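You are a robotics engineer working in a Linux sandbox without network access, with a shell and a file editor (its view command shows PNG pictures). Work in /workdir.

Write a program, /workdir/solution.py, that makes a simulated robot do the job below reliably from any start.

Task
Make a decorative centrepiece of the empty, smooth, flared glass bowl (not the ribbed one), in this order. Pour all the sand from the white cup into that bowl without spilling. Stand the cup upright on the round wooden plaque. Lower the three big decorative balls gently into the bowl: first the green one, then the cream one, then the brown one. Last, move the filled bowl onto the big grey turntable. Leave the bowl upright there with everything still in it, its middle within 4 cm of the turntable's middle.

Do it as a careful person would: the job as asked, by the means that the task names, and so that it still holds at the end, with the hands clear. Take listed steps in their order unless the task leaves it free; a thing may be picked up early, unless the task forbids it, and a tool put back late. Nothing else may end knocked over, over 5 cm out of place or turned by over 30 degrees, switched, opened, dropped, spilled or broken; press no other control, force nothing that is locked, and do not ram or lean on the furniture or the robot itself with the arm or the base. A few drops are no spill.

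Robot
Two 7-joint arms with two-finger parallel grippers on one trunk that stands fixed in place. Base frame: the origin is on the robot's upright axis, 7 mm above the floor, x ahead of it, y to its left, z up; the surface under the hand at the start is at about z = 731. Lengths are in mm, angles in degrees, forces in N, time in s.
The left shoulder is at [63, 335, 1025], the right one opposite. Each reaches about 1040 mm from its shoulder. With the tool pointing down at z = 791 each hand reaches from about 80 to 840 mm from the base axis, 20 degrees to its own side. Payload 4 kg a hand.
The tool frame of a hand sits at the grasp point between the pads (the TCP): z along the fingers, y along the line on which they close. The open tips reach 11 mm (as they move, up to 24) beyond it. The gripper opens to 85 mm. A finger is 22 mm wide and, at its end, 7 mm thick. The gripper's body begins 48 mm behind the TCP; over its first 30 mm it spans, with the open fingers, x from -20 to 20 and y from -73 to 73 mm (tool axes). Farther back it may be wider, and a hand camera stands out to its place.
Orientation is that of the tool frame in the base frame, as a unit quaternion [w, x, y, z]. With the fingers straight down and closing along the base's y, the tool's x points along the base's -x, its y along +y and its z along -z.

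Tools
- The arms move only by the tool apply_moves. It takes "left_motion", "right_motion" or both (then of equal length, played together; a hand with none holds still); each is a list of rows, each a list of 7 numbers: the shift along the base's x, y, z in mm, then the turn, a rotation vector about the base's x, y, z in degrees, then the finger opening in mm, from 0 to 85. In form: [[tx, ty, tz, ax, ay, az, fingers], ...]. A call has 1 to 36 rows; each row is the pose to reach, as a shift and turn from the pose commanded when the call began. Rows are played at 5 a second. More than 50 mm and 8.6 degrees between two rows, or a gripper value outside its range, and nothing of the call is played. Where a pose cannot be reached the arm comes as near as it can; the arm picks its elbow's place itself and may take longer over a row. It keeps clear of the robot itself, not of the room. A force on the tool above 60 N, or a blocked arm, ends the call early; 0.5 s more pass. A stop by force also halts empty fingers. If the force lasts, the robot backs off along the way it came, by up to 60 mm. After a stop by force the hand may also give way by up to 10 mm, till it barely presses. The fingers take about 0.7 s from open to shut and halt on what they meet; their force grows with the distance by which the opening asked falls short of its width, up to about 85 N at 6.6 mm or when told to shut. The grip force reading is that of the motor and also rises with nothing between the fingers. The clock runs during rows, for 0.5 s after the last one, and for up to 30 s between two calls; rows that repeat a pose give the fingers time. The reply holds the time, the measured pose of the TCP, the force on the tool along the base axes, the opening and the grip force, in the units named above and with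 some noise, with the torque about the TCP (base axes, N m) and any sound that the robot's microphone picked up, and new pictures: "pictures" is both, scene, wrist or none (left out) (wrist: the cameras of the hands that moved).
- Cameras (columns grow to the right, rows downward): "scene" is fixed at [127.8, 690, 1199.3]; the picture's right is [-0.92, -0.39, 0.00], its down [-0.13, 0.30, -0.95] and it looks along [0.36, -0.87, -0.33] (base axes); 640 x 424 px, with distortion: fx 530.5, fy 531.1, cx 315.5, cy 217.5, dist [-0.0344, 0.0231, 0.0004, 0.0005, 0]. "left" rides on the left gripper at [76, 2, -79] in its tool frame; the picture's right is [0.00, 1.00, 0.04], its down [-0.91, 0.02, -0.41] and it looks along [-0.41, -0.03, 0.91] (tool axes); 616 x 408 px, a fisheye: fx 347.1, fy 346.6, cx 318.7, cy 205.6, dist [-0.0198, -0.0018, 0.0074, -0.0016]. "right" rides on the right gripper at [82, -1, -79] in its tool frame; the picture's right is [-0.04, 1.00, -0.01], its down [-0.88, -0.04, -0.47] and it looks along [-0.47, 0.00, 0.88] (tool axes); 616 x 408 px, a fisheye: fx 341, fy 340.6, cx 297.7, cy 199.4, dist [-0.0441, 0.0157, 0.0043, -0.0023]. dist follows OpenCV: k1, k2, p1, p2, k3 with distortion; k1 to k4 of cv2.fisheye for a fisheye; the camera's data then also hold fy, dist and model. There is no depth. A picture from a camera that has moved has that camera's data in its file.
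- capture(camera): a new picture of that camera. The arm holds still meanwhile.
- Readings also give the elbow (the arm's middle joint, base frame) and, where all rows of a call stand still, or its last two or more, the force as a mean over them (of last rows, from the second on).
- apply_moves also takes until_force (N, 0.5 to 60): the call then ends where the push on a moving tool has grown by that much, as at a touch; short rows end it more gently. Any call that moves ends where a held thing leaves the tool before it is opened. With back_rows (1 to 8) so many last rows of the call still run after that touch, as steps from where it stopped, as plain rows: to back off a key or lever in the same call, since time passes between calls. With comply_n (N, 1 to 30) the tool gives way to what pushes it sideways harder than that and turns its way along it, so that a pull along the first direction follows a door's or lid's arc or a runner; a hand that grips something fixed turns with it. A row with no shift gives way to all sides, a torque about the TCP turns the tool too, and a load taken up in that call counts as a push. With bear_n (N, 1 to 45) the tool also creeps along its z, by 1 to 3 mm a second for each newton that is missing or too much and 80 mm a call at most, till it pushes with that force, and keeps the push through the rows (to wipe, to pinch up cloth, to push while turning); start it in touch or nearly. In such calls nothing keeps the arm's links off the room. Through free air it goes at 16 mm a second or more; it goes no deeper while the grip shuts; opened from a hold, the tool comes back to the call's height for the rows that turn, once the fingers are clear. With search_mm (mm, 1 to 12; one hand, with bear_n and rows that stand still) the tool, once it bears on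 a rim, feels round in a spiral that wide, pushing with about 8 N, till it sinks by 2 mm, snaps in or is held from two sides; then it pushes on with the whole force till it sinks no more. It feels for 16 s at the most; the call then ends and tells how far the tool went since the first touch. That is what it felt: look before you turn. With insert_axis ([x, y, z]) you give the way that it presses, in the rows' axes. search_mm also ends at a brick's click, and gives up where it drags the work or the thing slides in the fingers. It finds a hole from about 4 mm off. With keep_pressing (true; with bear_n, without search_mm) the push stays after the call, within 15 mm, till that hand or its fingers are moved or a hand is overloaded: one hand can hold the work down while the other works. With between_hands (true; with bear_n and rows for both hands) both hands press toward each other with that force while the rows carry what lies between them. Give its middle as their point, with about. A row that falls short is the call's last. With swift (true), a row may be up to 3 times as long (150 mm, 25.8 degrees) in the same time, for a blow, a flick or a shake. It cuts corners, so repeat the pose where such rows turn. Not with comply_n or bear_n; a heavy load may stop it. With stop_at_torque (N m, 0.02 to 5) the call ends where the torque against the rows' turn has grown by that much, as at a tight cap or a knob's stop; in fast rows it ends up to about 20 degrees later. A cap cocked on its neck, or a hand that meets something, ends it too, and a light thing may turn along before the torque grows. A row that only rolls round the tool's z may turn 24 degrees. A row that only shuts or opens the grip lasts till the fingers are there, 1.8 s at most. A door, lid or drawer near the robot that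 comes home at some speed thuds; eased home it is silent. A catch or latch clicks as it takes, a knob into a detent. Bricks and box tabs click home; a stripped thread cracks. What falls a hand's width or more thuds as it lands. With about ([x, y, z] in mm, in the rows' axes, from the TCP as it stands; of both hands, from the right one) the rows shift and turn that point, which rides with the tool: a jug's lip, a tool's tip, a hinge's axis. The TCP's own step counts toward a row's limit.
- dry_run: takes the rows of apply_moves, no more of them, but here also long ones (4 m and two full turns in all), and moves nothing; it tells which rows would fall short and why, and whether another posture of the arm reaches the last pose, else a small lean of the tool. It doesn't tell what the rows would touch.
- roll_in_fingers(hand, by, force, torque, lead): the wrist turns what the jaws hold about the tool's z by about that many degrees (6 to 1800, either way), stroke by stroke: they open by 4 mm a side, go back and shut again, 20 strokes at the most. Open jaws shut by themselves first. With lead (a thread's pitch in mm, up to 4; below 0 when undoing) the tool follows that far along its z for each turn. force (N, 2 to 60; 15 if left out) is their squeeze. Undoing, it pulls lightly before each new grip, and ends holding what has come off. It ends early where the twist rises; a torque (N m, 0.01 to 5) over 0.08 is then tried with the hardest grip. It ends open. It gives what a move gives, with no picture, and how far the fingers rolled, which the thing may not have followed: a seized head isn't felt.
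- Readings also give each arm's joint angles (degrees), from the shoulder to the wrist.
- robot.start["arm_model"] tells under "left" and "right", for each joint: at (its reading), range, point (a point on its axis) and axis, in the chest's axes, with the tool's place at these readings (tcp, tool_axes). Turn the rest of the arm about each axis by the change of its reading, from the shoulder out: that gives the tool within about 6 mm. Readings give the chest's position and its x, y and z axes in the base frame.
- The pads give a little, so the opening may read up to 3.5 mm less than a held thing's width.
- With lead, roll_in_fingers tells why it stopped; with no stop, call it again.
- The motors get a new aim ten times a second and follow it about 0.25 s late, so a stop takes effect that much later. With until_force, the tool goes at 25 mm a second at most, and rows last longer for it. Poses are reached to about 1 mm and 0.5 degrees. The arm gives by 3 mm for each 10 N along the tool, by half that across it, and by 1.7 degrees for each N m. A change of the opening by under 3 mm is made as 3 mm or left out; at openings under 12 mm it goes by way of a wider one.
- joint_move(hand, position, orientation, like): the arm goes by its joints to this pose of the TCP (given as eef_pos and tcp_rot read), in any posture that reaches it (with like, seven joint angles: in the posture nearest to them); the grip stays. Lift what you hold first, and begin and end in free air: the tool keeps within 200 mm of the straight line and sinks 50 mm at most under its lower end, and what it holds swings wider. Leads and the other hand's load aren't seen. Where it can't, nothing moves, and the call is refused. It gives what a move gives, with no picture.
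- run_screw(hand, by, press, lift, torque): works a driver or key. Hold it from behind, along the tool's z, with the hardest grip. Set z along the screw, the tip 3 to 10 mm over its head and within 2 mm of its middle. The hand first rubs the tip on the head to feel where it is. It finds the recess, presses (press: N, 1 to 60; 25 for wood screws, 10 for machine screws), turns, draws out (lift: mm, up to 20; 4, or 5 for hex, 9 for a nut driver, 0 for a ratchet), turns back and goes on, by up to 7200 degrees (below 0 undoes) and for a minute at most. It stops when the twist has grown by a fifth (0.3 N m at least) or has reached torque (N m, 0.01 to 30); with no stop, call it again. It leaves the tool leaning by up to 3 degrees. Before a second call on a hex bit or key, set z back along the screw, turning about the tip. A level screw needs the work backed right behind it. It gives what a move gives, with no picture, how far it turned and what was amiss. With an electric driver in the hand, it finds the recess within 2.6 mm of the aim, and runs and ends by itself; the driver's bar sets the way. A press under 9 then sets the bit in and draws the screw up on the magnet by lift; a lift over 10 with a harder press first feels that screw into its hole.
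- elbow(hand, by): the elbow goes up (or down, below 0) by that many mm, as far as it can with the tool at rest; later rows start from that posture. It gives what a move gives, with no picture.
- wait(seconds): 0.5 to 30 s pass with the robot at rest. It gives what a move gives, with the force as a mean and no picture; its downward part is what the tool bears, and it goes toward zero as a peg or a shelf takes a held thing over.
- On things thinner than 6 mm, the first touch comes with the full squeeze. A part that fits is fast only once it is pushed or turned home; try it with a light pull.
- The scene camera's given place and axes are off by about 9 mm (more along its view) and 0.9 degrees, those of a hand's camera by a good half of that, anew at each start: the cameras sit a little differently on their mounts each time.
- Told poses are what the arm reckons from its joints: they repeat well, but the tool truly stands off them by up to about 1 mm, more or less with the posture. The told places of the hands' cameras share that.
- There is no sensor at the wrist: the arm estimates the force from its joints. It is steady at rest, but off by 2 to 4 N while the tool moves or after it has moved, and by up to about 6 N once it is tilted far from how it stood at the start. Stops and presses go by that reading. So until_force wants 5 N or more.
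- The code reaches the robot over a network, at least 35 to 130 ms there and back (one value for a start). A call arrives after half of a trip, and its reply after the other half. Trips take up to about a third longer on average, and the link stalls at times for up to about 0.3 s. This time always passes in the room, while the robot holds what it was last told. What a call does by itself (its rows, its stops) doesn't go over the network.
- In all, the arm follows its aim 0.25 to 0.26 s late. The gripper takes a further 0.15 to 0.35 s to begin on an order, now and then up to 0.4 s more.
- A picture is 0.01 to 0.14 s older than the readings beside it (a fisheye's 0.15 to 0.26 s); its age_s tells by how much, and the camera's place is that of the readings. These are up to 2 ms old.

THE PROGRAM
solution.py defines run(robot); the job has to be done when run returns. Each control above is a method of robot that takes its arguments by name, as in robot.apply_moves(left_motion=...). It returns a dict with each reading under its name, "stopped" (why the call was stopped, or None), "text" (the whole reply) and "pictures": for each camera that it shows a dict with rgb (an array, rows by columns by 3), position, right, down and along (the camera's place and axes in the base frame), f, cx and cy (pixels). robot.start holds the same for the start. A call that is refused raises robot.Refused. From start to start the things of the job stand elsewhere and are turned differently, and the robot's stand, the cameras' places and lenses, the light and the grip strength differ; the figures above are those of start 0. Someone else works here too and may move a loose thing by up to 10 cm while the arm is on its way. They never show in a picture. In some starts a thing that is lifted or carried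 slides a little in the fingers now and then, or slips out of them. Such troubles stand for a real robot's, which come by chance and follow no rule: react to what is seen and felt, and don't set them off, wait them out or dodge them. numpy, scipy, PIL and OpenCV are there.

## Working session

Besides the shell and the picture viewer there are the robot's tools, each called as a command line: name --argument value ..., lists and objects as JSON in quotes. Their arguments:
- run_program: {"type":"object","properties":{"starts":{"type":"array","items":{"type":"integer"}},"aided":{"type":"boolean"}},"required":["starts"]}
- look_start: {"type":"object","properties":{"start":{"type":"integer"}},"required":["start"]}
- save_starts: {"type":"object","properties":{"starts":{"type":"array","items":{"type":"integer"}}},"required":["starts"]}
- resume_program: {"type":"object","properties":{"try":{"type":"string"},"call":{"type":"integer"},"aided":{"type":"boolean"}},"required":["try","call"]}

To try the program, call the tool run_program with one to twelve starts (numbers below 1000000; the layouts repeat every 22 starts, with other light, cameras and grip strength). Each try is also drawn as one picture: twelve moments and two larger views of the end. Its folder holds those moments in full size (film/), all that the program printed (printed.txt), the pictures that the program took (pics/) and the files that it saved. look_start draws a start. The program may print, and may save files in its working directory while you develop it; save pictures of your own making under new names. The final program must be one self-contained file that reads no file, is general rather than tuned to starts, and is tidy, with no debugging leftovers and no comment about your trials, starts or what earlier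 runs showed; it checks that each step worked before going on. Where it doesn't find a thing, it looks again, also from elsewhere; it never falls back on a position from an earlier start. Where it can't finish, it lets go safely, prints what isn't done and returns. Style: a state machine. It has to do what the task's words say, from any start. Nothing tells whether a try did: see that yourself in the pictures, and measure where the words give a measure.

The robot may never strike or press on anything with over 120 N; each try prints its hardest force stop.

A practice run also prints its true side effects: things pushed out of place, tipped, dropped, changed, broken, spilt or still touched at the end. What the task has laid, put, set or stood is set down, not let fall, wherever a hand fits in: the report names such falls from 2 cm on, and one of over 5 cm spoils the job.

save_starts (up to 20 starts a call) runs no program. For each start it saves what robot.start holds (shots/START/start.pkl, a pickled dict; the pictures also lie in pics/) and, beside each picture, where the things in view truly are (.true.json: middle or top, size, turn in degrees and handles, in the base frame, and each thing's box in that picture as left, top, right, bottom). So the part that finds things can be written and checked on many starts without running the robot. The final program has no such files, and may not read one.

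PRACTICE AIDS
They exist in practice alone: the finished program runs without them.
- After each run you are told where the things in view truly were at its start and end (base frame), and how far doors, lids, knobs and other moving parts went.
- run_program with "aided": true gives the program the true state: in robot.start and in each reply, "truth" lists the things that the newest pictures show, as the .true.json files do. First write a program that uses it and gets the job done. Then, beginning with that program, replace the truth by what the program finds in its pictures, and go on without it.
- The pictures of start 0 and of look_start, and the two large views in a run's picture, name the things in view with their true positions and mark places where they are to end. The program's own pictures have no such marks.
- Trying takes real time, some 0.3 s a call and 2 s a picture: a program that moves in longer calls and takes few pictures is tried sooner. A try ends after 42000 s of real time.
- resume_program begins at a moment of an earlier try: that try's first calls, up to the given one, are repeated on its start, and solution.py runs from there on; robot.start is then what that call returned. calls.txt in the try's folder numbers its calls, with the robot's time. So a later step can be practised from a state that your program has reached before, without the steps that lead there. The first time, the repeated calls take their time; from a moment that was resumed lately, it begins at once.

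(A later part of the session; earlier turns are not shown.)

```bash
cd /workdir; cat dev/m_things.py
```

```text
# ---------------------------------------------------------------- things

# Each colour test takes the tones inside and outside an outline and gives 0 to 1.

def green(t, _):
    return ramp(t.yellow, 0.1, 0.22) * ramp(t.red, 0.04, -0.03)


def brown(t, _):
    return ramp(t.red, 0.14, 0.24) * ramp(t.yellow, 0.05, 0.15)


def cream(t, outside):
    lighter = t.light - outside.light
    pale = ramp(t.yellow, 0.28, 0.2) * ramp(np.abs(t.red - 0.02), 0.14, 0.08) * ramp(lighter, -0.6, -0.3)
    warmer = ramp(t.yellow - outside.yellow, -0.005, 0.035) * ramp(lighter + 3 * t.yellow, -0.3, -0.1)
    return pale * np.maximum(warmer, 0.5 * ramp(outside.yellow - t.yellow, 0.08, 0.15))


def wood(t, _):
    return ramp(t.yellow + t.red, 0.07, 0.16) * ramp(t.red, 0.27, 0.2) * ramp(t.red, -0.04, 0.0)


def sand(t, _):
    return ramp(t.yellow, 0.07, 0.16) * ramp(t.light, -0.25, -0.5) * ramp(np.abs(t.red - 0.11), 0.17, 0.12)


def grey(t, _):
    return ramp(np.hypot(t.red, t.yellow), 0.18, 0.1) * ramp(t.light, -1.0, -0.7)


def sand_or_grey(t, _):
    return np.maximum(sand(t, _), grey(t._replace(light=t.light + 0.7), _))


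def black(t, _):
    return ramp(t.light, -0.45, -0.75) * ramp(np.hypot(t.red, t.yellow), 0.22, 0.12)


Find = namedtuple("Find", "score centre radius")


class Thing:
    """A round thing, known by a circle (its rim or top edge) or, for a ball, by its sphere.

    Nominal sizes are in mm; height is that of the circle or the ball's middle over what it stands on.
    """

    def __init__(self, name, radius, height, colour=None, ball=False, colour_depth=0.0, dark_line=False):
        self.name, self.colour, self.ball, self.dark_line = name, colour, ball, dark_line
        self.nominal_radius, self.nominal_height = radius, height
        self.radius, self.height, self.colour_depth = radius, height, colour_depth
        self.centre, self.axis = None, UP
        self.first_score = 0.0

    @property
    def scale(self):
        return self.radius / self.nominal_radius

    @property
    def upright(self):
        return self.axis[2] > 0.97

    def rescale(self, scale):
        self.radius, self.height = scale * self.nominal_radius, scale * self.nominal_height

    def outline(self, view, centres, radius, count, axis=None):
        """Pixels of the outline for each candidate centre."""
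        if self.ball:
            return view.project(sphere_outline(centres, radius, view.eye, count))
        return view.project(circle(centres, radius, self.axis if axis is None else axis, count))

    def edge_evidence(self, views, centres, radius, slack, axis=None):
        """For each candidate centre, how much of its outline lies within slack mm of an edge."""
        agreed, seen = 0.0, 0.1 * len(views)
        for view in views:
            uv = self.outline(view, centres, radius, 28 if len(centres) > 500 else 72, axis)
            along = np.roll(uv, -1, 1) - np.roll(uv, 1, 1)
            agree = view.on_edge(uv, along, slack * view.focal[0] / norm(centres - view.eye).min())
            clear = sample(view.clear, uv)
            agreed, seen = agreed + (agree * clear).mean(1), seen + clear.mean(1)
        return np.maximum(agreed, 0) / np.maximum(seen, 0.55)

    def colour_evidence(self, views, centres, radius, inner=0.7, outer=1.25):
        """For each candidate centre, how well the colour fits, judged on an inner and an outer ring."""
        agreed, seen = 0.05, 0.1
        for view in views:
            sight = unit(view.eye - centres)
            drift = self.colour_depth * radius * norm(sight[:, :2]) / np.maximum(sight[:, 2], 0.1)
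            middles = centres + unit(sight * [1, 1, 0]) * np.minimum(drift, 0.55 * radius)[:, None]
            inside = self.outline(view, middles, (0.3 if self.colour_depth else inner) * radius, 12)
            outside = self.outline(view, centres, outer * radius, 12)
            clear = sample(view.clear, inside) * ramp(drift, 1.1 * radius, 0.7 * radius)[:, None]
            agreed = agreed + (self.colour(view.tone(inside), view.tone(outside)) * clear).mean(1)
            seen = seen + clear.mean(1)
        return 0.1 + 0.9 * agreed / seen

    def evidence(self, views, centres, radius, slack):
        score = self.edge_evidence(views, centres, radius, slack)
        return score * self.colour_evidence(views, centres, radius) if self.colour else score

    def edge_points(self, view, shape, reach, axis=None):
        """Picture edges within reach mm of the outline: (pixels, their normals, weights)."""
        uv = self.outline(view, shape[:3], shape[3], 90, axis).astype(float)
        along = unit(np.roll(uv, -1, 0) - np.roll(uv, 1, 0))
        normal = along[:, ::-1] * [1, -1]
        distance, stride = norm(shape[:3] - view.eye), normal
        if self.dark_line:
            rim = circle(shape[:3], shape[3], self.axis if axis is None else axis, 90)
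            stride = normal * np.maximum(1, 280 / norm(rim - view.eye))[:, None]
            distance = max(distance, 280)
        reach = max(2.0, reach * view.focal[0] / distance)
        offsets = np.arange(-np.ceil(reach) - 3, np.ceil(reach) + 3.1, 0.5)
        grid = uv[:, None] + stride[:, None] * offsets[:, None]
        profile = np.mean([sample(view.soft, grid + k * along[:, None]) for k in (-1.5, 0, 1.5)], axis=0)
        offsets = offsets[5:-5]
        if self.dark_line:
            level = profile.mean(2)
            strength = np.maximum(level[:, :-10] + level[:, 10:] - 2 * level[:, 5:-5], 0) / 5
        else:
            strength = np.sqrt((np.gradient(profile, 0.5, axis=1) ** 2).mean(2))[:, 5:-5]
        inner = strength[:, 1:-1]
        peaks = (inner > strength[:, :-2]) & (inner >= strength[:, 2:])
        merit = peaks * np.sqrt(inner) * np.exp(-(offsets[1:-1] / reach) ** 2)
        i, k = np.arange(len(uv)), merit.argmax(1) + 1
        left, top, right = strength[i, k - 1], strength[i, k], strength[i, k + 1]
        offset = offsets[k] + np.clip(0.25 * (right - left) / np.maximum(2 * top - left - right, 1e-9), -0.5, 0.5)
        weight = ramp(top / view.grain, 1.5, 4.0) * (merit.max(1) > 0) * (sample(view.clear, grid).min(1) > 0.99)
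        return uv + stride * offset[:, None], normal, weight

    def misfit(self, view, shape, points, axis=None):
        """Robust distances of edge points from the outline."""
        uv, normal, weight = points
        pixels = np.sum((self.outline(view, shape[:3], shape[3], len(uv), axis) - uv) * normal, 1)
        pixels /= np.hypot(0.6, 0.5 * view.focal[0] / norm(shape[:3] - view.eye))
        return weight * np.sign(pixels) * np.sqrt(np.log1p(pixels ** 2))

    def fit(self, views, centre, radius, free=(0.05, 0.05), reaches=(6, 3, 2)):
        """Centre and radius that fit the edges best; free tells by how many mm height and radius may give."""
        first = np.r_[centre, radius]
        shape, give = first, np.r_[30, 30, free]
        for reach in reaches:
            points = [(v, self.edge_points(v, shape, reach)) for v in views]
            points = [(v, p) for v, p in points if p[2].any()]

            def residuals(x):
                return np.concatenate([(x - first) / give] + [self.misfit(v, x, p) for v, p in points])

            shape = descend(residuals, shape, np.full(4, 0.05))
        return shape[:3], shape[3]

    def find(self, views, area, heights, free=(0.05, 0.05), taken=()):
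        """Likely places in an area (x from, x to, y from, y to), the best first."""
        pitch = 8.0 if area[3] - area[2] > 500 else 4.0
        grid = grid_in(area, pitch, heights)
        score = in_parts(lambda part: self.evidence(views, part, self.radius, 0.3 * pitch), grid)
        for other in taken:
            score[other.covers(grid)] = -1
        finds = []
        while len(finds) < 4 and not any(score.max() < 0.4 * f.score for f in finds):
            guess = grid[score.argmax()]
            score[norm(grid - guess) < 2 * pitch + 6] = -1
            centre, radius = self.fit(views, guess, self.radius, free)
            plausible = abs(radius - self.radius) < 2 * free[1] + 1 and abs(centre[2] - guess[2]) < 2 * free[0] + 4
            finds.append(Find(plausible * self.evidence(views, centre[None], radius, 0.8)[0], centre, radius))
        return sorted(finds, key=lambda f: -f.score)

    def fit_held(self, views, pose, centre, axis):
        """Score, centre and axis (tool frame) of the thing in the hand, which may have slid along the pads."""

        def slid(slide):
            rot = Rotation.from_rotvec(slide[..., 3:], degrees=True)
            return slide[..., :3] + rot.apply(centre), rot.apply(axis)

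        def placed(slide):
            middle, normal = slid(slide)
            return pose[0] + middle @ pose[1].T, normal @ pose[1].T

        def scores(slides, slack):
            centres, axes = placed(slides)
            score = self.edge_evidence(views, centres, self.radius, slack, axes)
            return score * self.colour_evidence(views, centres, self.radius, 0.9, 1.12) if self.ball else score

        def refined(first):
            slide = first
            for reach in (2.5, 1.5, 1):
                middle, normal = placed(slide)
                points = [self.edge_points(view, np.r_[middle, self.radius], reach, normal) for view in views]

                def residuals(x):
                    middle, normal = placed(x)
                    misfits = [self.misfit(v, np.r_[middle, self.radius], p, normal) for v, p in zip(views, points)]
                    return np.concatenate([(x - first) / [2, 0.6, 2, 1.5, 1.5, 0.6], *misfits])

                slide = descend(residuals, slide, np.full(6, 0.05))
            return (scores(slide[None], 0.6)[0], *slid(slide))

        across, outward = np.arange(-15, 16, 1.5), np.arange(-12, 25, 1.5)
        swings = [0] if self.ball else np.arange(-33, 34, 3)
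        sags = np.arange(-6, 7, 2) if self.dark_line else [0]
        grid = np.stack(np.meshgrid(across, 0, outward, sags, swings, 0), -1).reshape(-1, 6)
        likely = in_parts(lambda part: scores(part, 1.0) * (1 - 0.25 * ramp(norm(part), 0, 25)), grid)
        stay, best = refined(np.zeros(6)), refined(grid[likely.argmax()])
        return best if best[0] > 1.2 * stay[0] else stay

    def across(self, points):
        """Level distance of points from the thing's centre."""
        return norm(points[..., :2] - self.centre[:2])

    def covers(self, points):
        return self.across(points) < self.radius

    def distance(self, points):
        """Distance of points from the thing, taken as a sphere or a cylinder."""
        if self.ball:
            return norm(points - self.centre) - self.radius
        along = (points - self.centre) @ self.axis
        gaps = np.stack([norm(np.cross(points - self.centre, self.axis)) - self.radius - 1,
                         np.maximum(along - 2, -along - self.height)], -1)
        return norm(np.maximum(gaps, 0)) + np.minimum(gaps.max(-1), 0)

    def gap(self, spheres):
        return (self.distance(spheres[:, :3]) - spheres[:, 3]).min()


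class Bowl(Thing):
    """The flared bowl, which is hollow."""

    def wall(self):
        """The inner wall's profile: radii, and heights in the base frame."""
        rise = np.linspace(0, 1, 46)
        radii = np.interp(rise, [0, 0.28, 0.55, 0.79, 1], [32, 44, 55, 68, 85.5]) * self.scale
        return radii, self.centre[2] - (1 - rise) * self.height

    def distance(self, points):
        """Distance of points from the wall; below 0 under its overhang."""
        radii, heights = self.wall()
        across = self.across(points)
        distance = np.hypot(across[..., None] - radii, points[..., 2:] - heights).min(-1)
        outside = (points[..., 2] < heights[-1]) & (across > np.interp(points[..., 2], heights, radii))
        return np.where(outside & (across < radii[-1]), -distance, distance)

    def covers(self, points):
        """There is room for other things under the overhang."""
        return self.across(points) < 0.75 * self.radius

    def resting_place(self, radius, others, direction):
        """The lowest place for a ball on that side, against the wall and the other balls."""
        radii, heights = self.wall()
        offsets = np.arange(10, 0.75 * self.radius)
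        places = self.centre + offsets[:, None] * heading(direction)
        room = radius ** 2 - (radii - offsets[:, None]) ** 2
        places[:, 2] = np.where(room > 0, heights + np.sqrt(np.abs(room)), heights[0]).max(1)
        for other in others:
            room = (radius + other.radius) ** 2 - other.across(places) ** 2
            places[:, 2] = np.maximum(places[:, 2], np.where(room > 0, other.centre[2] + np.sqrt(np.abs(room)), 0))
        return places[places[:, 2].argmin()]


class Cup(Thing):
    """The cup, which can also be found by its whole outline when it has fallen."""

    @property
    def foot(self):
        return 0.8 * self.radius

    def ends(self, middles, axes, count):
        """Points round the rim and the foot."""
        half = axes * self.height / 2
        rings = circle(middles + half, self.radius, axes, count), circle(middles - half, self.foot, axes, count)
        return np.concatenate(rings, axis=-2)

    def outline_evidence(self, views, middles, axes, slack):
        """For empty cups in any attitude, how much of the rim, the foot and both flanks lies on edges."""
        count = 12 if slack > 2 else 24
        half, taper = axes * self.height / 2, (self.radius - self.foot) / self.height
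        spokes = circle(np.zeros_like(axes), 1.0, axes, count)
        agreed, expected, white = 0.0, 0.0, 0.0
        for view in views:
            sight = view.eye - middles
            rise = np.sum(sight * axes, 1, keepdims=True)
            toward = sight - rise * axes
            cosine = np.clip((self.radius + taper * (rise - self.height / 2)) / norm(toward)[:, None], -1, 1)
            front = np.sum(spokes * unit(toward)[:, None], 2) > cosine
            lines = [((middles + half)[:, None] + self.radius * spokes, front | (rise > self.height / 2)),
                     ((middles - half)[:, None] + self.foot * spokes, front | (rise < -self.height / 2))]
            for side in (-1, 1):
                spoke = cosine * unit(toward) + side * np.sqrt(1 - cosine ** 2) * unit(np.cross(axes, toward))
                ends = middles - half + self.foot * spoke, middles + half + self.radius * spoke
                lines.append((np.linspace(*ends, count // 2, axis=1), np.repeat(cosine < 1, count // 2, 1)))
            for points, shown in lines:
                uv = view.project(points)
                along = np.gradient(uv, axis=1)
                length = norm(along) * shown
                agree = view.on_edge(uv, along, slack * view.focal[0] / np.median(norm(sight)))
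                agreed, expected = agreed + (agree * length * sample(view.clear, uv)).sum(1), expected + length.sum(1)
            body = view.tone(view.project(np.linspace(middles - 0.8 * half, middles + 0.8 * half, 3, axis=1)))
            white = white + grey(body._replace(light=body.light + [0.4, 0.4, 0.7]), None).min(1) / len(views)
        return agreed / expected * (0.3 + 0.7 * white)

    def best_attitude(self, views, middles, axes, table, solids):
        """Score, middle and axis of the best fit near these candidates that cuts into no solid thing.

        Ever fewer candidates are kept, and each is improved by ever smaller random steps.
        """

        def scores(middles, axes, slack):
            rings = self.ends(middles, axes, 8)
            room = np.min([rings[..., 2] - table, *(thing.distance(rings) for thing in solids)], axis=(0, 2))
            return self.outline_evidence(views, middles, axes, slack) * ramp(room, -10 - 2 * slack, -2 - 2 * slack)

        chance = np.random.default_rng(0)
        score = in_parts(lambda *part: scores(*part, 2.5), middles, axes)
        for kept, spread in ((400, 3.5), (150, 2.5), (60, 2.0), (30, 1.4), (15, 1.0), (8, 0.7)):
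            best = np.argsort(-score)[:kept]
            steps = np.vstack([np.zeros((1, len(best), 6)), chance.normal(scale=spread, size=(50, len(best), 6))])
            middles, axes = middles[best] + steps[..., :3], unit(axes[best] + steps[..., 3:] / 40)
            flat = middles.reshape(-1, 3), axes.reshape(-1, 3)
            score = in_parts(lambda *part: scores(*part, 0.6 + 0.2 * spread), *flat)
            pick = score.reshape(steps.shape[:2]).argmax(0), np.arange(len(best))
            score, middles, axes = score.reshape(steps.shape[:2])[pick], middles[pick], axes[pick]
        return score.max(), middles[score.argmax()], axes[score.argmax()]

    def find_fallen(self, views, area, table, bowl, solids):
        """Score, middle and axis of the cup: upright or on its side on something low, or any way up in the bowl."""
        any_way = [circle(np.cos(tilt) * UP, np.sin(tilt), UP, 1 + int(22 * np.sin(tilt)))
                   for tilt in np.radians(np.arange(0, 136, 15))]
        cases = ((table + self.height / 2 + np.array([0, 12, 26]), [UP], False),
                 (table + self.radius + np.array([0, 12, 24]), heading(np.arange(0, 360, 15)), False),
                 (bowl.centre[2] + np.arange(-36, 0, 8), np.vstack(any_way), True))
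        middles, axes = [], []
        for heights, attitudes, in_bowl in cases:
            places = grid_in(area, 8.0, heights)
            free = np.min([thing.distance(places) for thing in solids], axis=0) > 20
            places = places[free & ((bowl.across(places) < 0.6 * bowl.radius) == in_bowl)]
            middles.append(np.repeat(places, len(attitudes), 0))
            axes.append(np.tile(attitudes, (len(places), 1)))
        return self.best_attitude(views, np.vstack(middles), np.vstack(axes), table, solids)


def in_parts(score, *candidates):
    """Score long arrays of candidates a part at a time, to spare memory."""
    scores = np.empty(len(candidates[0]))
    count = 1 + len(scores) // 6000
    for i in range(count):
        scores[i::count] = score(*(array[i::count] for array in candidates))
    return scores


def descend(residuals, x, steps, rounds=5):
    """Gauss-Newton steps with numerical slopes."""
    for _ in range(rounds):
        now = residuals(x)
        slopes = np.array([(residuals(x + step) - now) / step.sum() for step in np.diag(steps)]).T
        change = np.linalg.lstsq(slopes, -now, rcond=None)[0]
        while np.sum(residuals(x + change) ** 2) > now @ now and np.abs(change / steps).max() > 0.3:
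            change /= 2
        x = x + change
        if np.abs(change / steps).max() < 0.6:
            break
    return x


def around(p, reach):
    return p[0] - reach, p[0] + reach + 1, p[1] - reach, p[1] + reach + 1


def grid_in(area, pitch, heights):
    return np.stack(np.meshgrid(np.arange(*area[:2], pitch), np.arange(*area[2:], pitch), heights), -1).reshape(-1, 3)


def find_cans(views, area, table, scale):
    """Tall spray cans, known by a black shoulder and head in all views."""
    grid = grid_in(area, 5.0, [table])
    head = scale * np.r_[circle(175 * UP, 22, UP, 8), [190 * UP, 205 * UP, 215 * UP]]
    dark, seen = 0.0, 1.0
    for view in views:
        uv = view.project(grid[:, None] + head)
        clear = sample(view.clear, uv)
        dark, seen = dark + (black(view.tone(uv), None) * clear).mean(1), seen + clear.mean(1)
    score, cans = dark / seen, []
    while score.max() > 0.6:
        can = Thing("spray can", 36, 222)
        can.rescale(scale)
        can.centre = grid[score.argmax()] + can.height * UP
        score[can.across(grid) < 70] = 0
        cans.append(can)
    return cans


def sand_share(view, centre, radius, axis=UP):
    """How much of a disc looks like sand: its colour, and the grain that it shows at this distance."""
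    uv = np.vstack([view.project(circle(centre, radius * np.sqrt(u), axis, 24)) for u in np.linspace(0.02, 1, 10)])
    level = view.soft.mean(2) + 0.03
    grain = blur(np.abs(level / blur(level, 4) - 1), 3) * norm(centre - view.eye)
    return float(np.mean(sand(view.tone(uv), None) * ramp(sample(grain, uv), 11, 19)))
```

```bash
cd /workdir; cat dev/m_view.py; cat dev/dbg.py; cat dev/fake.py; cat dev/ed.py; cat dev/vw.py
```

```text
# ---------------------------------------------------------------- pictures

Tone = namedtuple("Tone", "light red yellow")  # logarithmic, against the white of the table


def sample(image, uv):
    """Values of an image at pixel positions of any shape; 0 outside."""
    flat = uv.reshape(-1, 2).astype(np.float32)
    grid = np.pad(flat, ((0, -len(flat) % 256), (0, 0))).reshape(-1, 256, 2)
    values = cv2.remap(image, grid, None, cv2.INTER_LINEAR)
    return values.reshape(-1, *image.shape[2:])[:len(flat)].reshape(uv.shape[:-1] + image.shape[2:])


def blur(image, sigma):
    return cv2.GaussianBlur(image, (0, 0), sigma)


def ramp(x, low, high):
    """0 up to low, rising to 1 at high; with low above high it falls."""
    return np.clip((x - low) / (high - low), 0, 1)


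def circle(centres, radius, normals, count):
    """Points round circles with the given centres and unit normals."""
    a = unit(np.cross(normals, [0.6, 0.8, 0.013]))
    b = np.cross(normals, a)
    angles = np.linspace(0, 2 * np.pi, count, endpoint=False)[:, None]
    return centres[..., None, :] + radius * (a[..., None, :] * np.cos(angles) + b[..., None, :] * np.sin(angles))


def sphere_outline(centres, radius, eye, count):
    """Points round the outlines of spheres as seen from the eye."""
    sight = centres - eye
    sine = np.minimum(radius / norm(sight), 0.98)[..., None]
    cosine = np.sqrt(1 - sine ** 2)[..., None]
    return circle(centres - radius * sine * unit(sight), radius * cosine, unit(sight), count)


class View:
    """A picture of a hand camera. The mount holds that camera's error: shift (mm) and turn (degrees)."""

    def __init__(self, picture, hand, mount, tool_pose, opening):
        self.hand, self.mount = hand, mount
        self.rgb = np.ascontiguousarray(picture["rgb"], np.uint8)
        self.told_eye = np.array(picture["position"], float)
        self.told_axes = Rotation.from_matrix(np.array([picture[k] for k in ("right", "down", "along")]).T).as_matrix()
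        self.focal = np.array([picture["f"], picture.get("fy", picture["f"])], np.float32)
        self.middle = np.array([picture["cx"], picture["cy"]], np.float32)
        self.dist = np.array(picture["dist"], np.float32)

        soft = blur(self.rgb.astype(np.float32), 1.0)
        self.clear = np.ones(soft.shape[:2], np.float32)
        self.hide_fingers(tool_pose, opening)
        seen = soft[self.clear > 0]
        level = seen.mean(1)
        white = np.median(seen[level >= np.median(level)], axis=0)
        self.soft = soft / white
        logs = np.log((blur(soft, 1.0) + 4) / (white + 4))
        self.tones = np.dstack([logs.mean(2), logs[..., 0] - logs[..., 1], logs[..., 1] - logs[..., 2]])
        gy, gx = np.gradient(self.soft, axis=(0, 1))
        self.tensor = np.dstack([(gx * gx - gy * gy).mean(2), (2 * gx * gy).mean(2), (gx * gx + gy * gy).mean(2)])
        self.grain = max(float(np.sqrt(np.percentile(self.tensor[..., 2][soft.min(2) < 245], 30))), 0.0015)
        self.cache = {}

    def hide(self, points, border=5):
        """Leave out the part of the picture that these points span."""
        ahead = unit(points - self.eye) @ self.axes[:, 2] > 0.2
        if ahead.sum() >= 3:
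            hull = cv2.convexHull(np.round(self.project(points[ahead])).astype(np.int32))
            cv2.fillConvexPoly(self.clear, hull, 0)
            cv2.polylines(self.clear, [hull], True, 0, 2 * border)

    def hide_fingers(self, tool_pose, opening):
        half, tip = opening / 2, tip_reach(opening)
        pad = [(x, half + y, tip + z) for x in (-11, 11) for y, z in ((0, 0), (8, 0), (16, -22), (22, -42), (0, -42))]
        links = [(x, y, z) for x in (-20, 20) for y, z in
                 ((half, tip - 40), (half + 32, tip - 42), (75, -62), (20, -62), (half, -62))]
        for part in (pad, links):
            for side in (-1, 1):
                self.hide(tool_pose[0] + (np.array(part) * [1, side, 1]) @ tool_pose[1].T, border=9)

    def unmasked(self):
        """This view with no part left out."""
        view = copy.copy(self)
        view.clear = np.ones_like(self.clear)
        return view

    @property
    def eye(self):
        return self.told_eye + self.told_axes @ self.mount[:3]

    @property
    def axes(self):
        return self.told_axes @ turn(self.mount[3:], 1.0)

    def project(self, points):
        local = ((points - self.eye) @ self.axes).astype(np.float32)
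        across = np.hypot(local[..., 0], local[..., 1]) + 1e-6
        angle = np.arctan2(across, local[..., 2])
        square, k = np.minimum(angle * angle, 1.5), self.dist
        bent = angle * (1 + square * (k[0] + square * (k[1] + square * (k[2] + square * k[3]))))
        return local[..., :2] * (bent / across)[..., None] * self.focal + self.middle

    def sight_lines(self, uv):
        """Unit rays in the camera's own axes."""
        flat = (uv - self.middle) / self.focal
        bent, k = norm(flat) + 1e-9, self.dist
        angle = bent
        for _ in range(8):
            square = np.minimum(angle * angle, 1.5)
            angle = bent / (1 + square * (k[0] + square * (k[1] + square * (k[2] + square * k[3]))))
        return np.c_[flat * (np.sin(angle) / bent)[:, None], np.cos(angle)].astype(float)

    def on_edge(self, uv, along, sigma):
        """Up to 1 where an edge runs along that direction within about sigma pixels; below 0 where one crosses it."""
        sigma = 1.5 ** round(np.log(max(sigma, 0.7)) / np.log(1.5))
        if sigma not in self.cache:
            tensor = blur(self.tensor, sigma)
            self.cache = {sigma: tensor[..., :2] / (tensor[..., 2:] + 2 * self.grain ** 2)}
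        field, along = sample(self.cache[sigma], uv), unit(along)
        return field[..., 0] * (along[..., 1] ** 2 - along[..., 0] ** 2) - field[..., 1] * 2 * along.prod(-1)

    def tone(self, uv):
        return Tone(*np.moveaxis(sample(self.tones, uv), -1, 0))


def match_features(views):
    """Rays to the same spot from two views each: (view indices, rays in the cameras' own axes)."""
    sift = cv2.SIFT_create(900, contrastThreshold=0.012, enable_precise_upscale=True)
    features = []
    for view in views:
        mask = cv2.erode(view.clear.astype(np.uint8), np.ones((15, 15), np.uint8))
        points, codes = sift.detectAndCompute(cv2.cvtColor(view.rgb, cv2.COLOR_RGB2GRAY), mask)
        features.append((view.sight_lines(cv2.KeyPoint_convert(points)), np.sqrt(codes)) if len(points) > 8 else None)
    pairs, rays = [], []
    for i, first in enumerate(features):
        for j, second in enumerate(features[:i]):
            if first is None or second is None or norm(views[i].eye - views[j].eye) < 40:
                continue
            for best, rival in cv2.BFMatcher().knnMatch(first[1], second[1], k=2):
                if best.distance < 0.85 * rival.distance:
                    pairs.append((i, j))
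                    rays.append((first[0][best.queryIdx], second[0][best.trainIdx]))
    return np.array(pairs, int).reshape(-1, 2), np.array(rays).reshape(-1, 2, 3)


def calibrate(views, mounts):
    """Find how the cameras truly sit, so that rays to the same spots meet. Returns those spots."""
    pairs, rays = match_features(views)

    def meet():
        eyes, axes = np.array([v.eye for v in views])[pairs], np.array([v.axes for v in views])[pairs]
        a, b = np.einsum("nkij,nkj->kni", axes, rays)
        base, cross = eyes[:, 1] - eyes[:, 0], np.cross(a, b)
        depths = [np.sum(np.cross(base, r) * cross, 1) / (norm(cross) ** 2 + 1e-9) for r in (b, a)]
        pixels = 345 * np.sum(base * cross, 1) / np.hypot(norm(np.cross(base, a)), norm(np.cross(base, b)))
        return pixels, np.minimum(*depths), eyes[:, 0] + depths[0][:, None] * a

    def residuals(x):
        mounts["left"][:], mounts["right"][:] = x[:6], x[6:]
        pixels = meet()[0] / 0.5
        return np.r_[np.sign(pixels) * np.sqrt(np.log1p(pixels ** 2)), x / np.tile([6, 6, 11, 0.45, 0.45, 0.45], 2)]

    x = np.zeros(12)
    for limit in (14.0, 4.0, 1.5):
        pixels, depth, _ = meet()
        good = (np.abs(pixels) < limit) & (depth > 120) & (depth < 2500)
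        pairs, rays = pairs[good], rays[good]
        x = least_squares(residuals, x, x_scale=np.tile([8, 8, 8, 1, 1, 1], 2), max_nfev=40).x
        residuals(x)
    return meet()[2]


# ======== DEV ONLY
import pickle as _pk, traceback as _tb, time as _time
np.set_printoptions(precision=1,suppress=True,linewidth=200)
_LOG=[]; _J=[]; _VIEWS=[]; _N=[0]; _TR={}
def _log(*a): _LOG.append(f"[{_N[0]} {_J[0].link.readings['clock']:.0f}s] "+' '.join(str(x) for x in a))
_print=print
def print(*a): _log('PRINT',*a); _print(*a)
def _truth(th):
    T=_J[0].link.readings.get('truth') or []
    n={'white cup':'sand cup','flared bowl':'flared bowl','wooden plaque':'round wooden plaque','turntable':'turntable','spray can':'black spray paint can','ribbed bowl':'ribbed bowl'}.get(th.name,'decorative ball')
    out=[]
    for t in T:
        if t['name']==n:
            c=np.array(t.get('centre',t.get('top')),float)
            if not th.ball and 'foot_top_z' in t and 'plaque' not in n: c[2]=t['foot_top_z'][1]
            out.append((c,t.get('tilt')))
    return out
def _err(th,c):
    o=_truth(th)
    if not o: return ''
    t,tilt=min(o,key=lambda t:norm(t[0]-c)); return f'err {c-t}'+('' if th.ball or not tilt else f' truetilt {tilt}')
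def _wrap(cls,name,after):
    f=getattr(cls,name)
    def g(self,*a,**k):
        r=f(self,*a,**k); after(self,r,*a,**k); return r
    setattr(cls,name,g)
def _call(self,r,name,**k):
    _N[0]+=1
    extra=[l for l in r['text'].split('\n') if not l.startswith(('left','right','chest','clock','taken','stops so far'))]
    if extra: _log('  !',name,['touch' if 'as was asked' in e else e.split('; the commanded')[0][:200] for e in extra],_J[0].arm.read('eef_pos'),_J[0].arm.read('ft_force'),_J[0].arm.read('opening'))
    _watch(r,name)
_ALL=[]; _HELD=[None,None]
def _watch(r,name):
    T=r.get('truth') or []; j=_J[0]
    _ALL.append(dict(n=_N[0],name=name,**{k:v for k,v in r.items() if k not in ('pictures','arm_model')}))
    p,R=j.arm.pose; held=None; N={'white cup':'sand cup','flared bowl':'flared bowl'}
    if j.hold:
        o=[t for t in T if t['name']==N.get(j.hold.thing.name,'decorative ball')]
        if o:
            held=min(o,key=lambda t:norm(t['centre']-p)); rel=R.T@(held['centre']-p)
            if _HELD[0] is not j.hold.taken_at: _HELD[:]=j.hold.taken_at,rel
            if norm(rel-_HELD[1])>(3 if j.arm.squeezes() else 12): _log('TRUE slid',j.hold.thing.name,name,rel-_HELD[1],'tilt',held.get('tilt'),'op',j.arm.read('opening'),j.arm.read('gripper_force')); _HELD[1]=rel
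    for t in T:
        if t['name'] not in ('sand cup','flared bowl','decorative ball','round wooden plaque','turntable','ribbed bowl','black spray paint can'): continue
        c=np.array(t.get('centre',t.get('top')),float); L=_TR.setdefault(t['name'],[])
        if not L or min(norm(c-x) for x in L)>6 or t is held:
            inb='ball' in t['name'] and any(norm(c[:2]-b['centre'][:2])<70 for b in T if b['name']=='flared bowl')
            if L and (_N[0]>30 or 'ball' not in t['name'] or len(L)>2) and t is not held and not inb: _log('TRUE moved',t['name'],name,c,'by',round(min(norm(c-x) for x in L)),'tcp',p.round())
            if 'ball' not in t['name']: L.clear()
            L.append(c)
_wrap(Link,'call',_call)
_vi=View.__init__
def _vinit(self,picture,hand,mount,pose,opening):
    _vi(self,picture,hand,mount,pose,opening); self.id=len(_VIEWS); _VIEWS.append((self,{k:v for k,v in picture.items() if k!='rgb'},hand,pose,float(opening),_N[0]))
    if len(_VIEWS)>14:
        v=_VIEWS[-15]; _VIEWS[-15]=(np.packbits(v[0].clear>0),)+v[1:]
View.__init__=_vinit
_wrap(Thing,'find',lambda s,r,views,*a,**k:_log('   find',s.name,'v',[v.id for v in views],' '.join(f'{f.score:.2f}@{norm(f.centre-r[0].centre):.0f}' for f in r),r[0].centre,f'r {r[0].radius:.1f}',_err(s,r[0].centre)))
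_wrap(Workplace,'sight',lambda s,r,th,views,**k:_log('  sight',th.name,'NONE' if r is None else f'{r.score:.2f} moved {norm(r.centre-th.centre):.1f} {_err(th,r.centre)}'))
_wrap(Thing,'fit_held',lambda s,r,v,po,c,ax:_log('  held',s.name,'v',[x.id for x in v],f'{r[0]:.2f} d',r[1]-c,'' if s.ball else f'tilt {np.degrees(np.arccos(min((po[1]@r[2])[2],1))):.1f}',_err(s,po[0]+po[1]@r[1]),'op',_J[0].arm.read('opening'),_J[0].arm.read('gripper_force')))
_ss=sand_share
def sand_share(v,*a):
    r=_ss(v,*a); _log('  sand v',v.id,f'{r:.3f}'); return r
_wrap(Cup,'best_attitude',lambda s,r,views,*a:_log('   dropped v',[v.id for v in views],f'{r[0]:.2f}',r[1],r[2]*57,f'tilt {np.degrees(np.arccos(r[2][2])):.0f}',[(t['centre'],t['tilt']) for t in _J[0].link.readings.get('truth') or [] if t['name']=='sand cup']))
_wrap(Job,'pick_up',lambda s,r,th,**k:_log('  closed',th.name,f'{s.grip_for(th)[0]:.1f}',s.arm.fingers,s.arm.read('opening'),s.arm.read('gripper_force'),'q',s.arm.joints))
_wrap(Workplace,'lower',lambda s,r,pose,*a,**k:_log('  lowered',s.arm.pose[0]-pose[0],'F',s.arm.read('ft_force'),'q',s.arm.joints,'rel bowl',s.arm.pose[0]+s.arm.pose[1]@s.hold.centre-at_height(s.bowl.centre,s.table)))
_wrap(Workplace,'sight_in_bowl',lambda s,r,b,v,o:_log('  inbowl',b.name,r,b.centre-s.bowl.centre+s.bowl.height*UP,_err(b,b.centre)))
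_wrap(Workplace,'measure',lambda s,r:_log('  table',f'{s.table:.1f}',s.mounts,[(t.name,t.centre,_err(t,t.centre)) for t in s.clutter]))
_bp=best_plan
def best_plan(o,r,what,**k):
    t=_time.time(); p,tr=_bp(o,r,what,**k); _log('  plan',what,f'margin {tr.margin:.0f} clear {tr.clearance:.0f} qend',tr.postures[-1].round(),f'{_time.time()-t:.1f}s'); return p,tr
def _state(n):
    f=getattr(Job,n)
    def g(self): _log('STATE',n); return f(self)
    setattr(Job,n,g)
for _s in State:
    if _s is not State.DONE: _state(_s.name.lower())
def run(robot):
    j=Job(robot); _J.append(j); t=_time.time()
    try: j.run()
    except Exception: _log(_tb.format_exc()); _print(_tb.format_exc()[-600:])
    _log('real',round(_time.time()-t),'cpu',round(_time.process_time()),'MB',__import__('resource').getrusage(0).ru_maxrss//1024)
    open('log.txt','w').write('\n'.join(_LOG)+'\n')
    _pk.dump(dict(replies=_ALL,mounts=j.mounts,views=[((np.packbits(v[0].clear>0) if isinstance(v[0],View) else v[0]),)+v[1:] for v in _VIEWS]),open('views.pkl','wb'))
from off import *
f='/workdir/dev/m_job.py'; exec(compile(open(f).read(),f,'exec'))
CANS={0:(820,172),1:(925,145),2:(758,-181),3:(855,300),4:(870,210),8:(855,140),9:(910,95),13:(840,270),15:(875,200),17:(865,95),20:(770,-100),21:(810,145)}
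if os.path.exists('/workdir/dev/cans.json'): CANS.update({int(k):v for k,v in json.load(open('/workdir/dev/cans.json')).items()})
class Fake:
    class Refused(Exception): pass
    def __init__(s,n):
        s.start=start(n); s.r={k:v for k,v in s.start.items() if k!='pictures'}; s.kin={h:Kinematics(s.start,h) for h in HANDS}; s.n=0; s.width=None; s.minmargin=99
        for h in HANDS: s.setq(h,np.array(s.r[h+'_joint angles']))
    def setq(s,h,q):
        p,R=s.kin[h].forward(q)[:2]; s.r[h+'_eef_pos']=p; s.r[h+'_tcp_rot']=np.roll(Rotation.from_matrix(R).as_quat(),1); s.r[h+'_joint angles']=q
        s.minmargin=min(s.minmargin,s.kin[h].margin(q))
    def reply(s,stopped=None): s.n+=1; return dict(s.r,stopped=stopped,text='')
    def wait(s,**k): return s.reply()
    def joint_move(s,hand,position,orientation,like): s.setq(hand,np.array(like)); return s.reply()
    def apply_moves(s,until_force=None,**k):
        for key,rows in k.items():
            h=key.split('_')[0]; q=s.r[h+'_joint angles']; p,R=s.kin[h].forward(q)[:2]; last=np.zeros(7)
            assert len(rows)<=36
            for r in np.array(rows,float):
                assert norm(r[:3]-last[:3])<=50 and norm(rotvec(turn(r[3:6],1)@turn(last[3:6],1).T))<=8.6; last=r
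                q,_=s.kin[h].track(q,(p+r[:3],turn(r[3:6],1)@R)); s.setq(h,q)
            w=s.width or 0
            s.r[h+'_opening']=max(r[6],w); s.r[h+'_gripper_force']=30*(r[6]<w)
        return s.reply()
class J(Job):
    def __init__(s,n,jitter=0,seed=0):
        super().__init__(Fake(n)); s.n=n; s.jitter=jitter; s.rng=np.random.default_rng(seed); s.looks=0
    def measure(s):
        s.survey_views(); T=tr(s.n); dz=truth(s.n)[0]; 
        s.table=T['z0']; sc=T['green ball'][3]/33
        for t,k in zip([s.cup,s.bowl,s.plaque,s.turntable,*s.balls],['cup','bowl','plaque','turntable','green ball','cream ball','brown ball']):
            t.rescale(sc); t.centre=at_height(T[k],s.table+t.height)
        can=Thing('spray can',36,222); can.rescale(sc); can.centre=at_height(CANS.get(s.n%22,T['bowl'][:2]+[118,88]),s.table+can.height)
        rb=Thing('ribbed',104.5,85); rb.rescale(sc); rb.centre=at_height(T['bowl'][:2]+np.array([-6,206])*sc,s.table+rb.height)
        s.clutter=[can,rb]
        if s.jitter:
            t=s.rng.choice([s.cup,s.bowl,s.plaque,*s.balls]); c=t.centre
            for _ in range(200):
                t.centre=c+heading(s.rng.uniform(0,360))*s.rng.uniform(0.5,1)*s.jitter
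                if all(norm(t.centre[:2]-o.centre[:2])>t.radius+o.radius+12 for o in s.things([t])): break
            else: t.centre=c
            LOG.append(f'moved {t.name} {(t.centre-c)[:2].round()}')
    def look(s,arm,**k): s.looks+=1
    def follow(s,*a,**k): return 0
    def notice(s,*a,**k): return False
    def check_hold(s): s.looks+=2; return [None,None]
    def find_again(s,*a): raise Trouble('x')
    def check_bowl(s,v,*new):
        for b in new: s.sight_in_bowl(b,v)
        s.in_bowl+=new
    def sight_in_bowl(s,b,v):
        if not s.in_bowl and b is s.balls[0] and not hasattr(s,'rolled'):
            s.rolled=1; b.centre=s.bowl.centre+heading(s.rng.uniform(0,360))*17-44*s.bowl.scale*UP
        return True
    def cup_is_empty(s,v): return True
    def check_cup(s,v): s.cup_stands=True
    def pick_up(s,t,**k): s.link.robot.width=s.grip_for(t)[0]-1; super().pick_up(t,**k)
    def watch(s,t,p):
        super().watch(t,p); d=s.helper.pose[0]+s.helper.pose[1]@[79,0,-79]-t.centre
        if norm(d)>380: LOG.append(f'W{t.name[:4]}{norm(d):.0f}')
    def let_go(s,*a,**k): s.link.robot.width=None; super().let_go(*a,**k)
    def recover(s): return State.DONE
LOG=[]
sand_share=lambda *a:1
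_bp=best_plan
def best_plan(o,r,what,**k):
    t=time.time(); p,t_=_bp(o,r,what,**k); m=f'{"".join(w[0] for w in what.replace("the ","").split()[:3])}:{t_.margin:.0f}/{t_.clearance:.0f}'
    if not LOG or LOG[-1]!=m: LOG.append(m)
    return p,t_
_p=print
def print(*a): LOG.append(' '.join(map(str,a)).replace('The centrepiece is done; the bowl stands 0 mm from the turntable\'s middle.','OK'))
if __name__=='__main__':
    jit=float(sys.argv[1]); ss=eval(sys.argv[2]); seed=int(sys.argv[3]) if len(sys.argv)>3 else 0
    for n in ss:
        LOG.clear(); t=time.time(); j=J(n,jit,n+100*seed); j.run()
        if len(sys.argv)<=4 or 'OK' not in LOG or j.link.robot.minmargin<3: _p(n,*LOG,f'| mm {j.link.robot.minmargin:.0f} calls {j.link.robot.n} looks {j.looks} {time.time()-t:.0f}s',flush=True)
class F:
    def __init__(s,n): s.n='/workdir/dev/'+n+'.py'; s.s=open(s.n).read()
    def rep(s,a,b):
        assert a in s.s,a
        s.s=s.s.replace(a,b); s.save()
    def between(s,a,b,new):
        i=s.s.index(a); j=s.s.index(b,i); s.s=s.s[:i]+new+s.s[j:]; s.save()
    def save(s): open(s.n,'w').write(s.s)
J,T,M,V,D=map(F,('m_job','m_things','m_motion','m_view','dbg'))
import sys,glob,cv2
sys.path.insert(0,'/workdir/dev')
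from mont import mont
cols,scale=int(sys.argv[1]),float(sys.argv[2]); ims=[];L=[]
for a in sys.argv[3:]:
    if '_' in a: run=a; fs=[f for f in sorted(glob.glob(f'/workdir/runs/{run}/pics/*.png')) if '/000_' not in f]
    else: ims.append(cv2.imread(fs[int(a)])); L.append(run.replace('_start','/')+' v'+a)
mont(ims,cols,'/workdir/v/a.png',L,scale)
```

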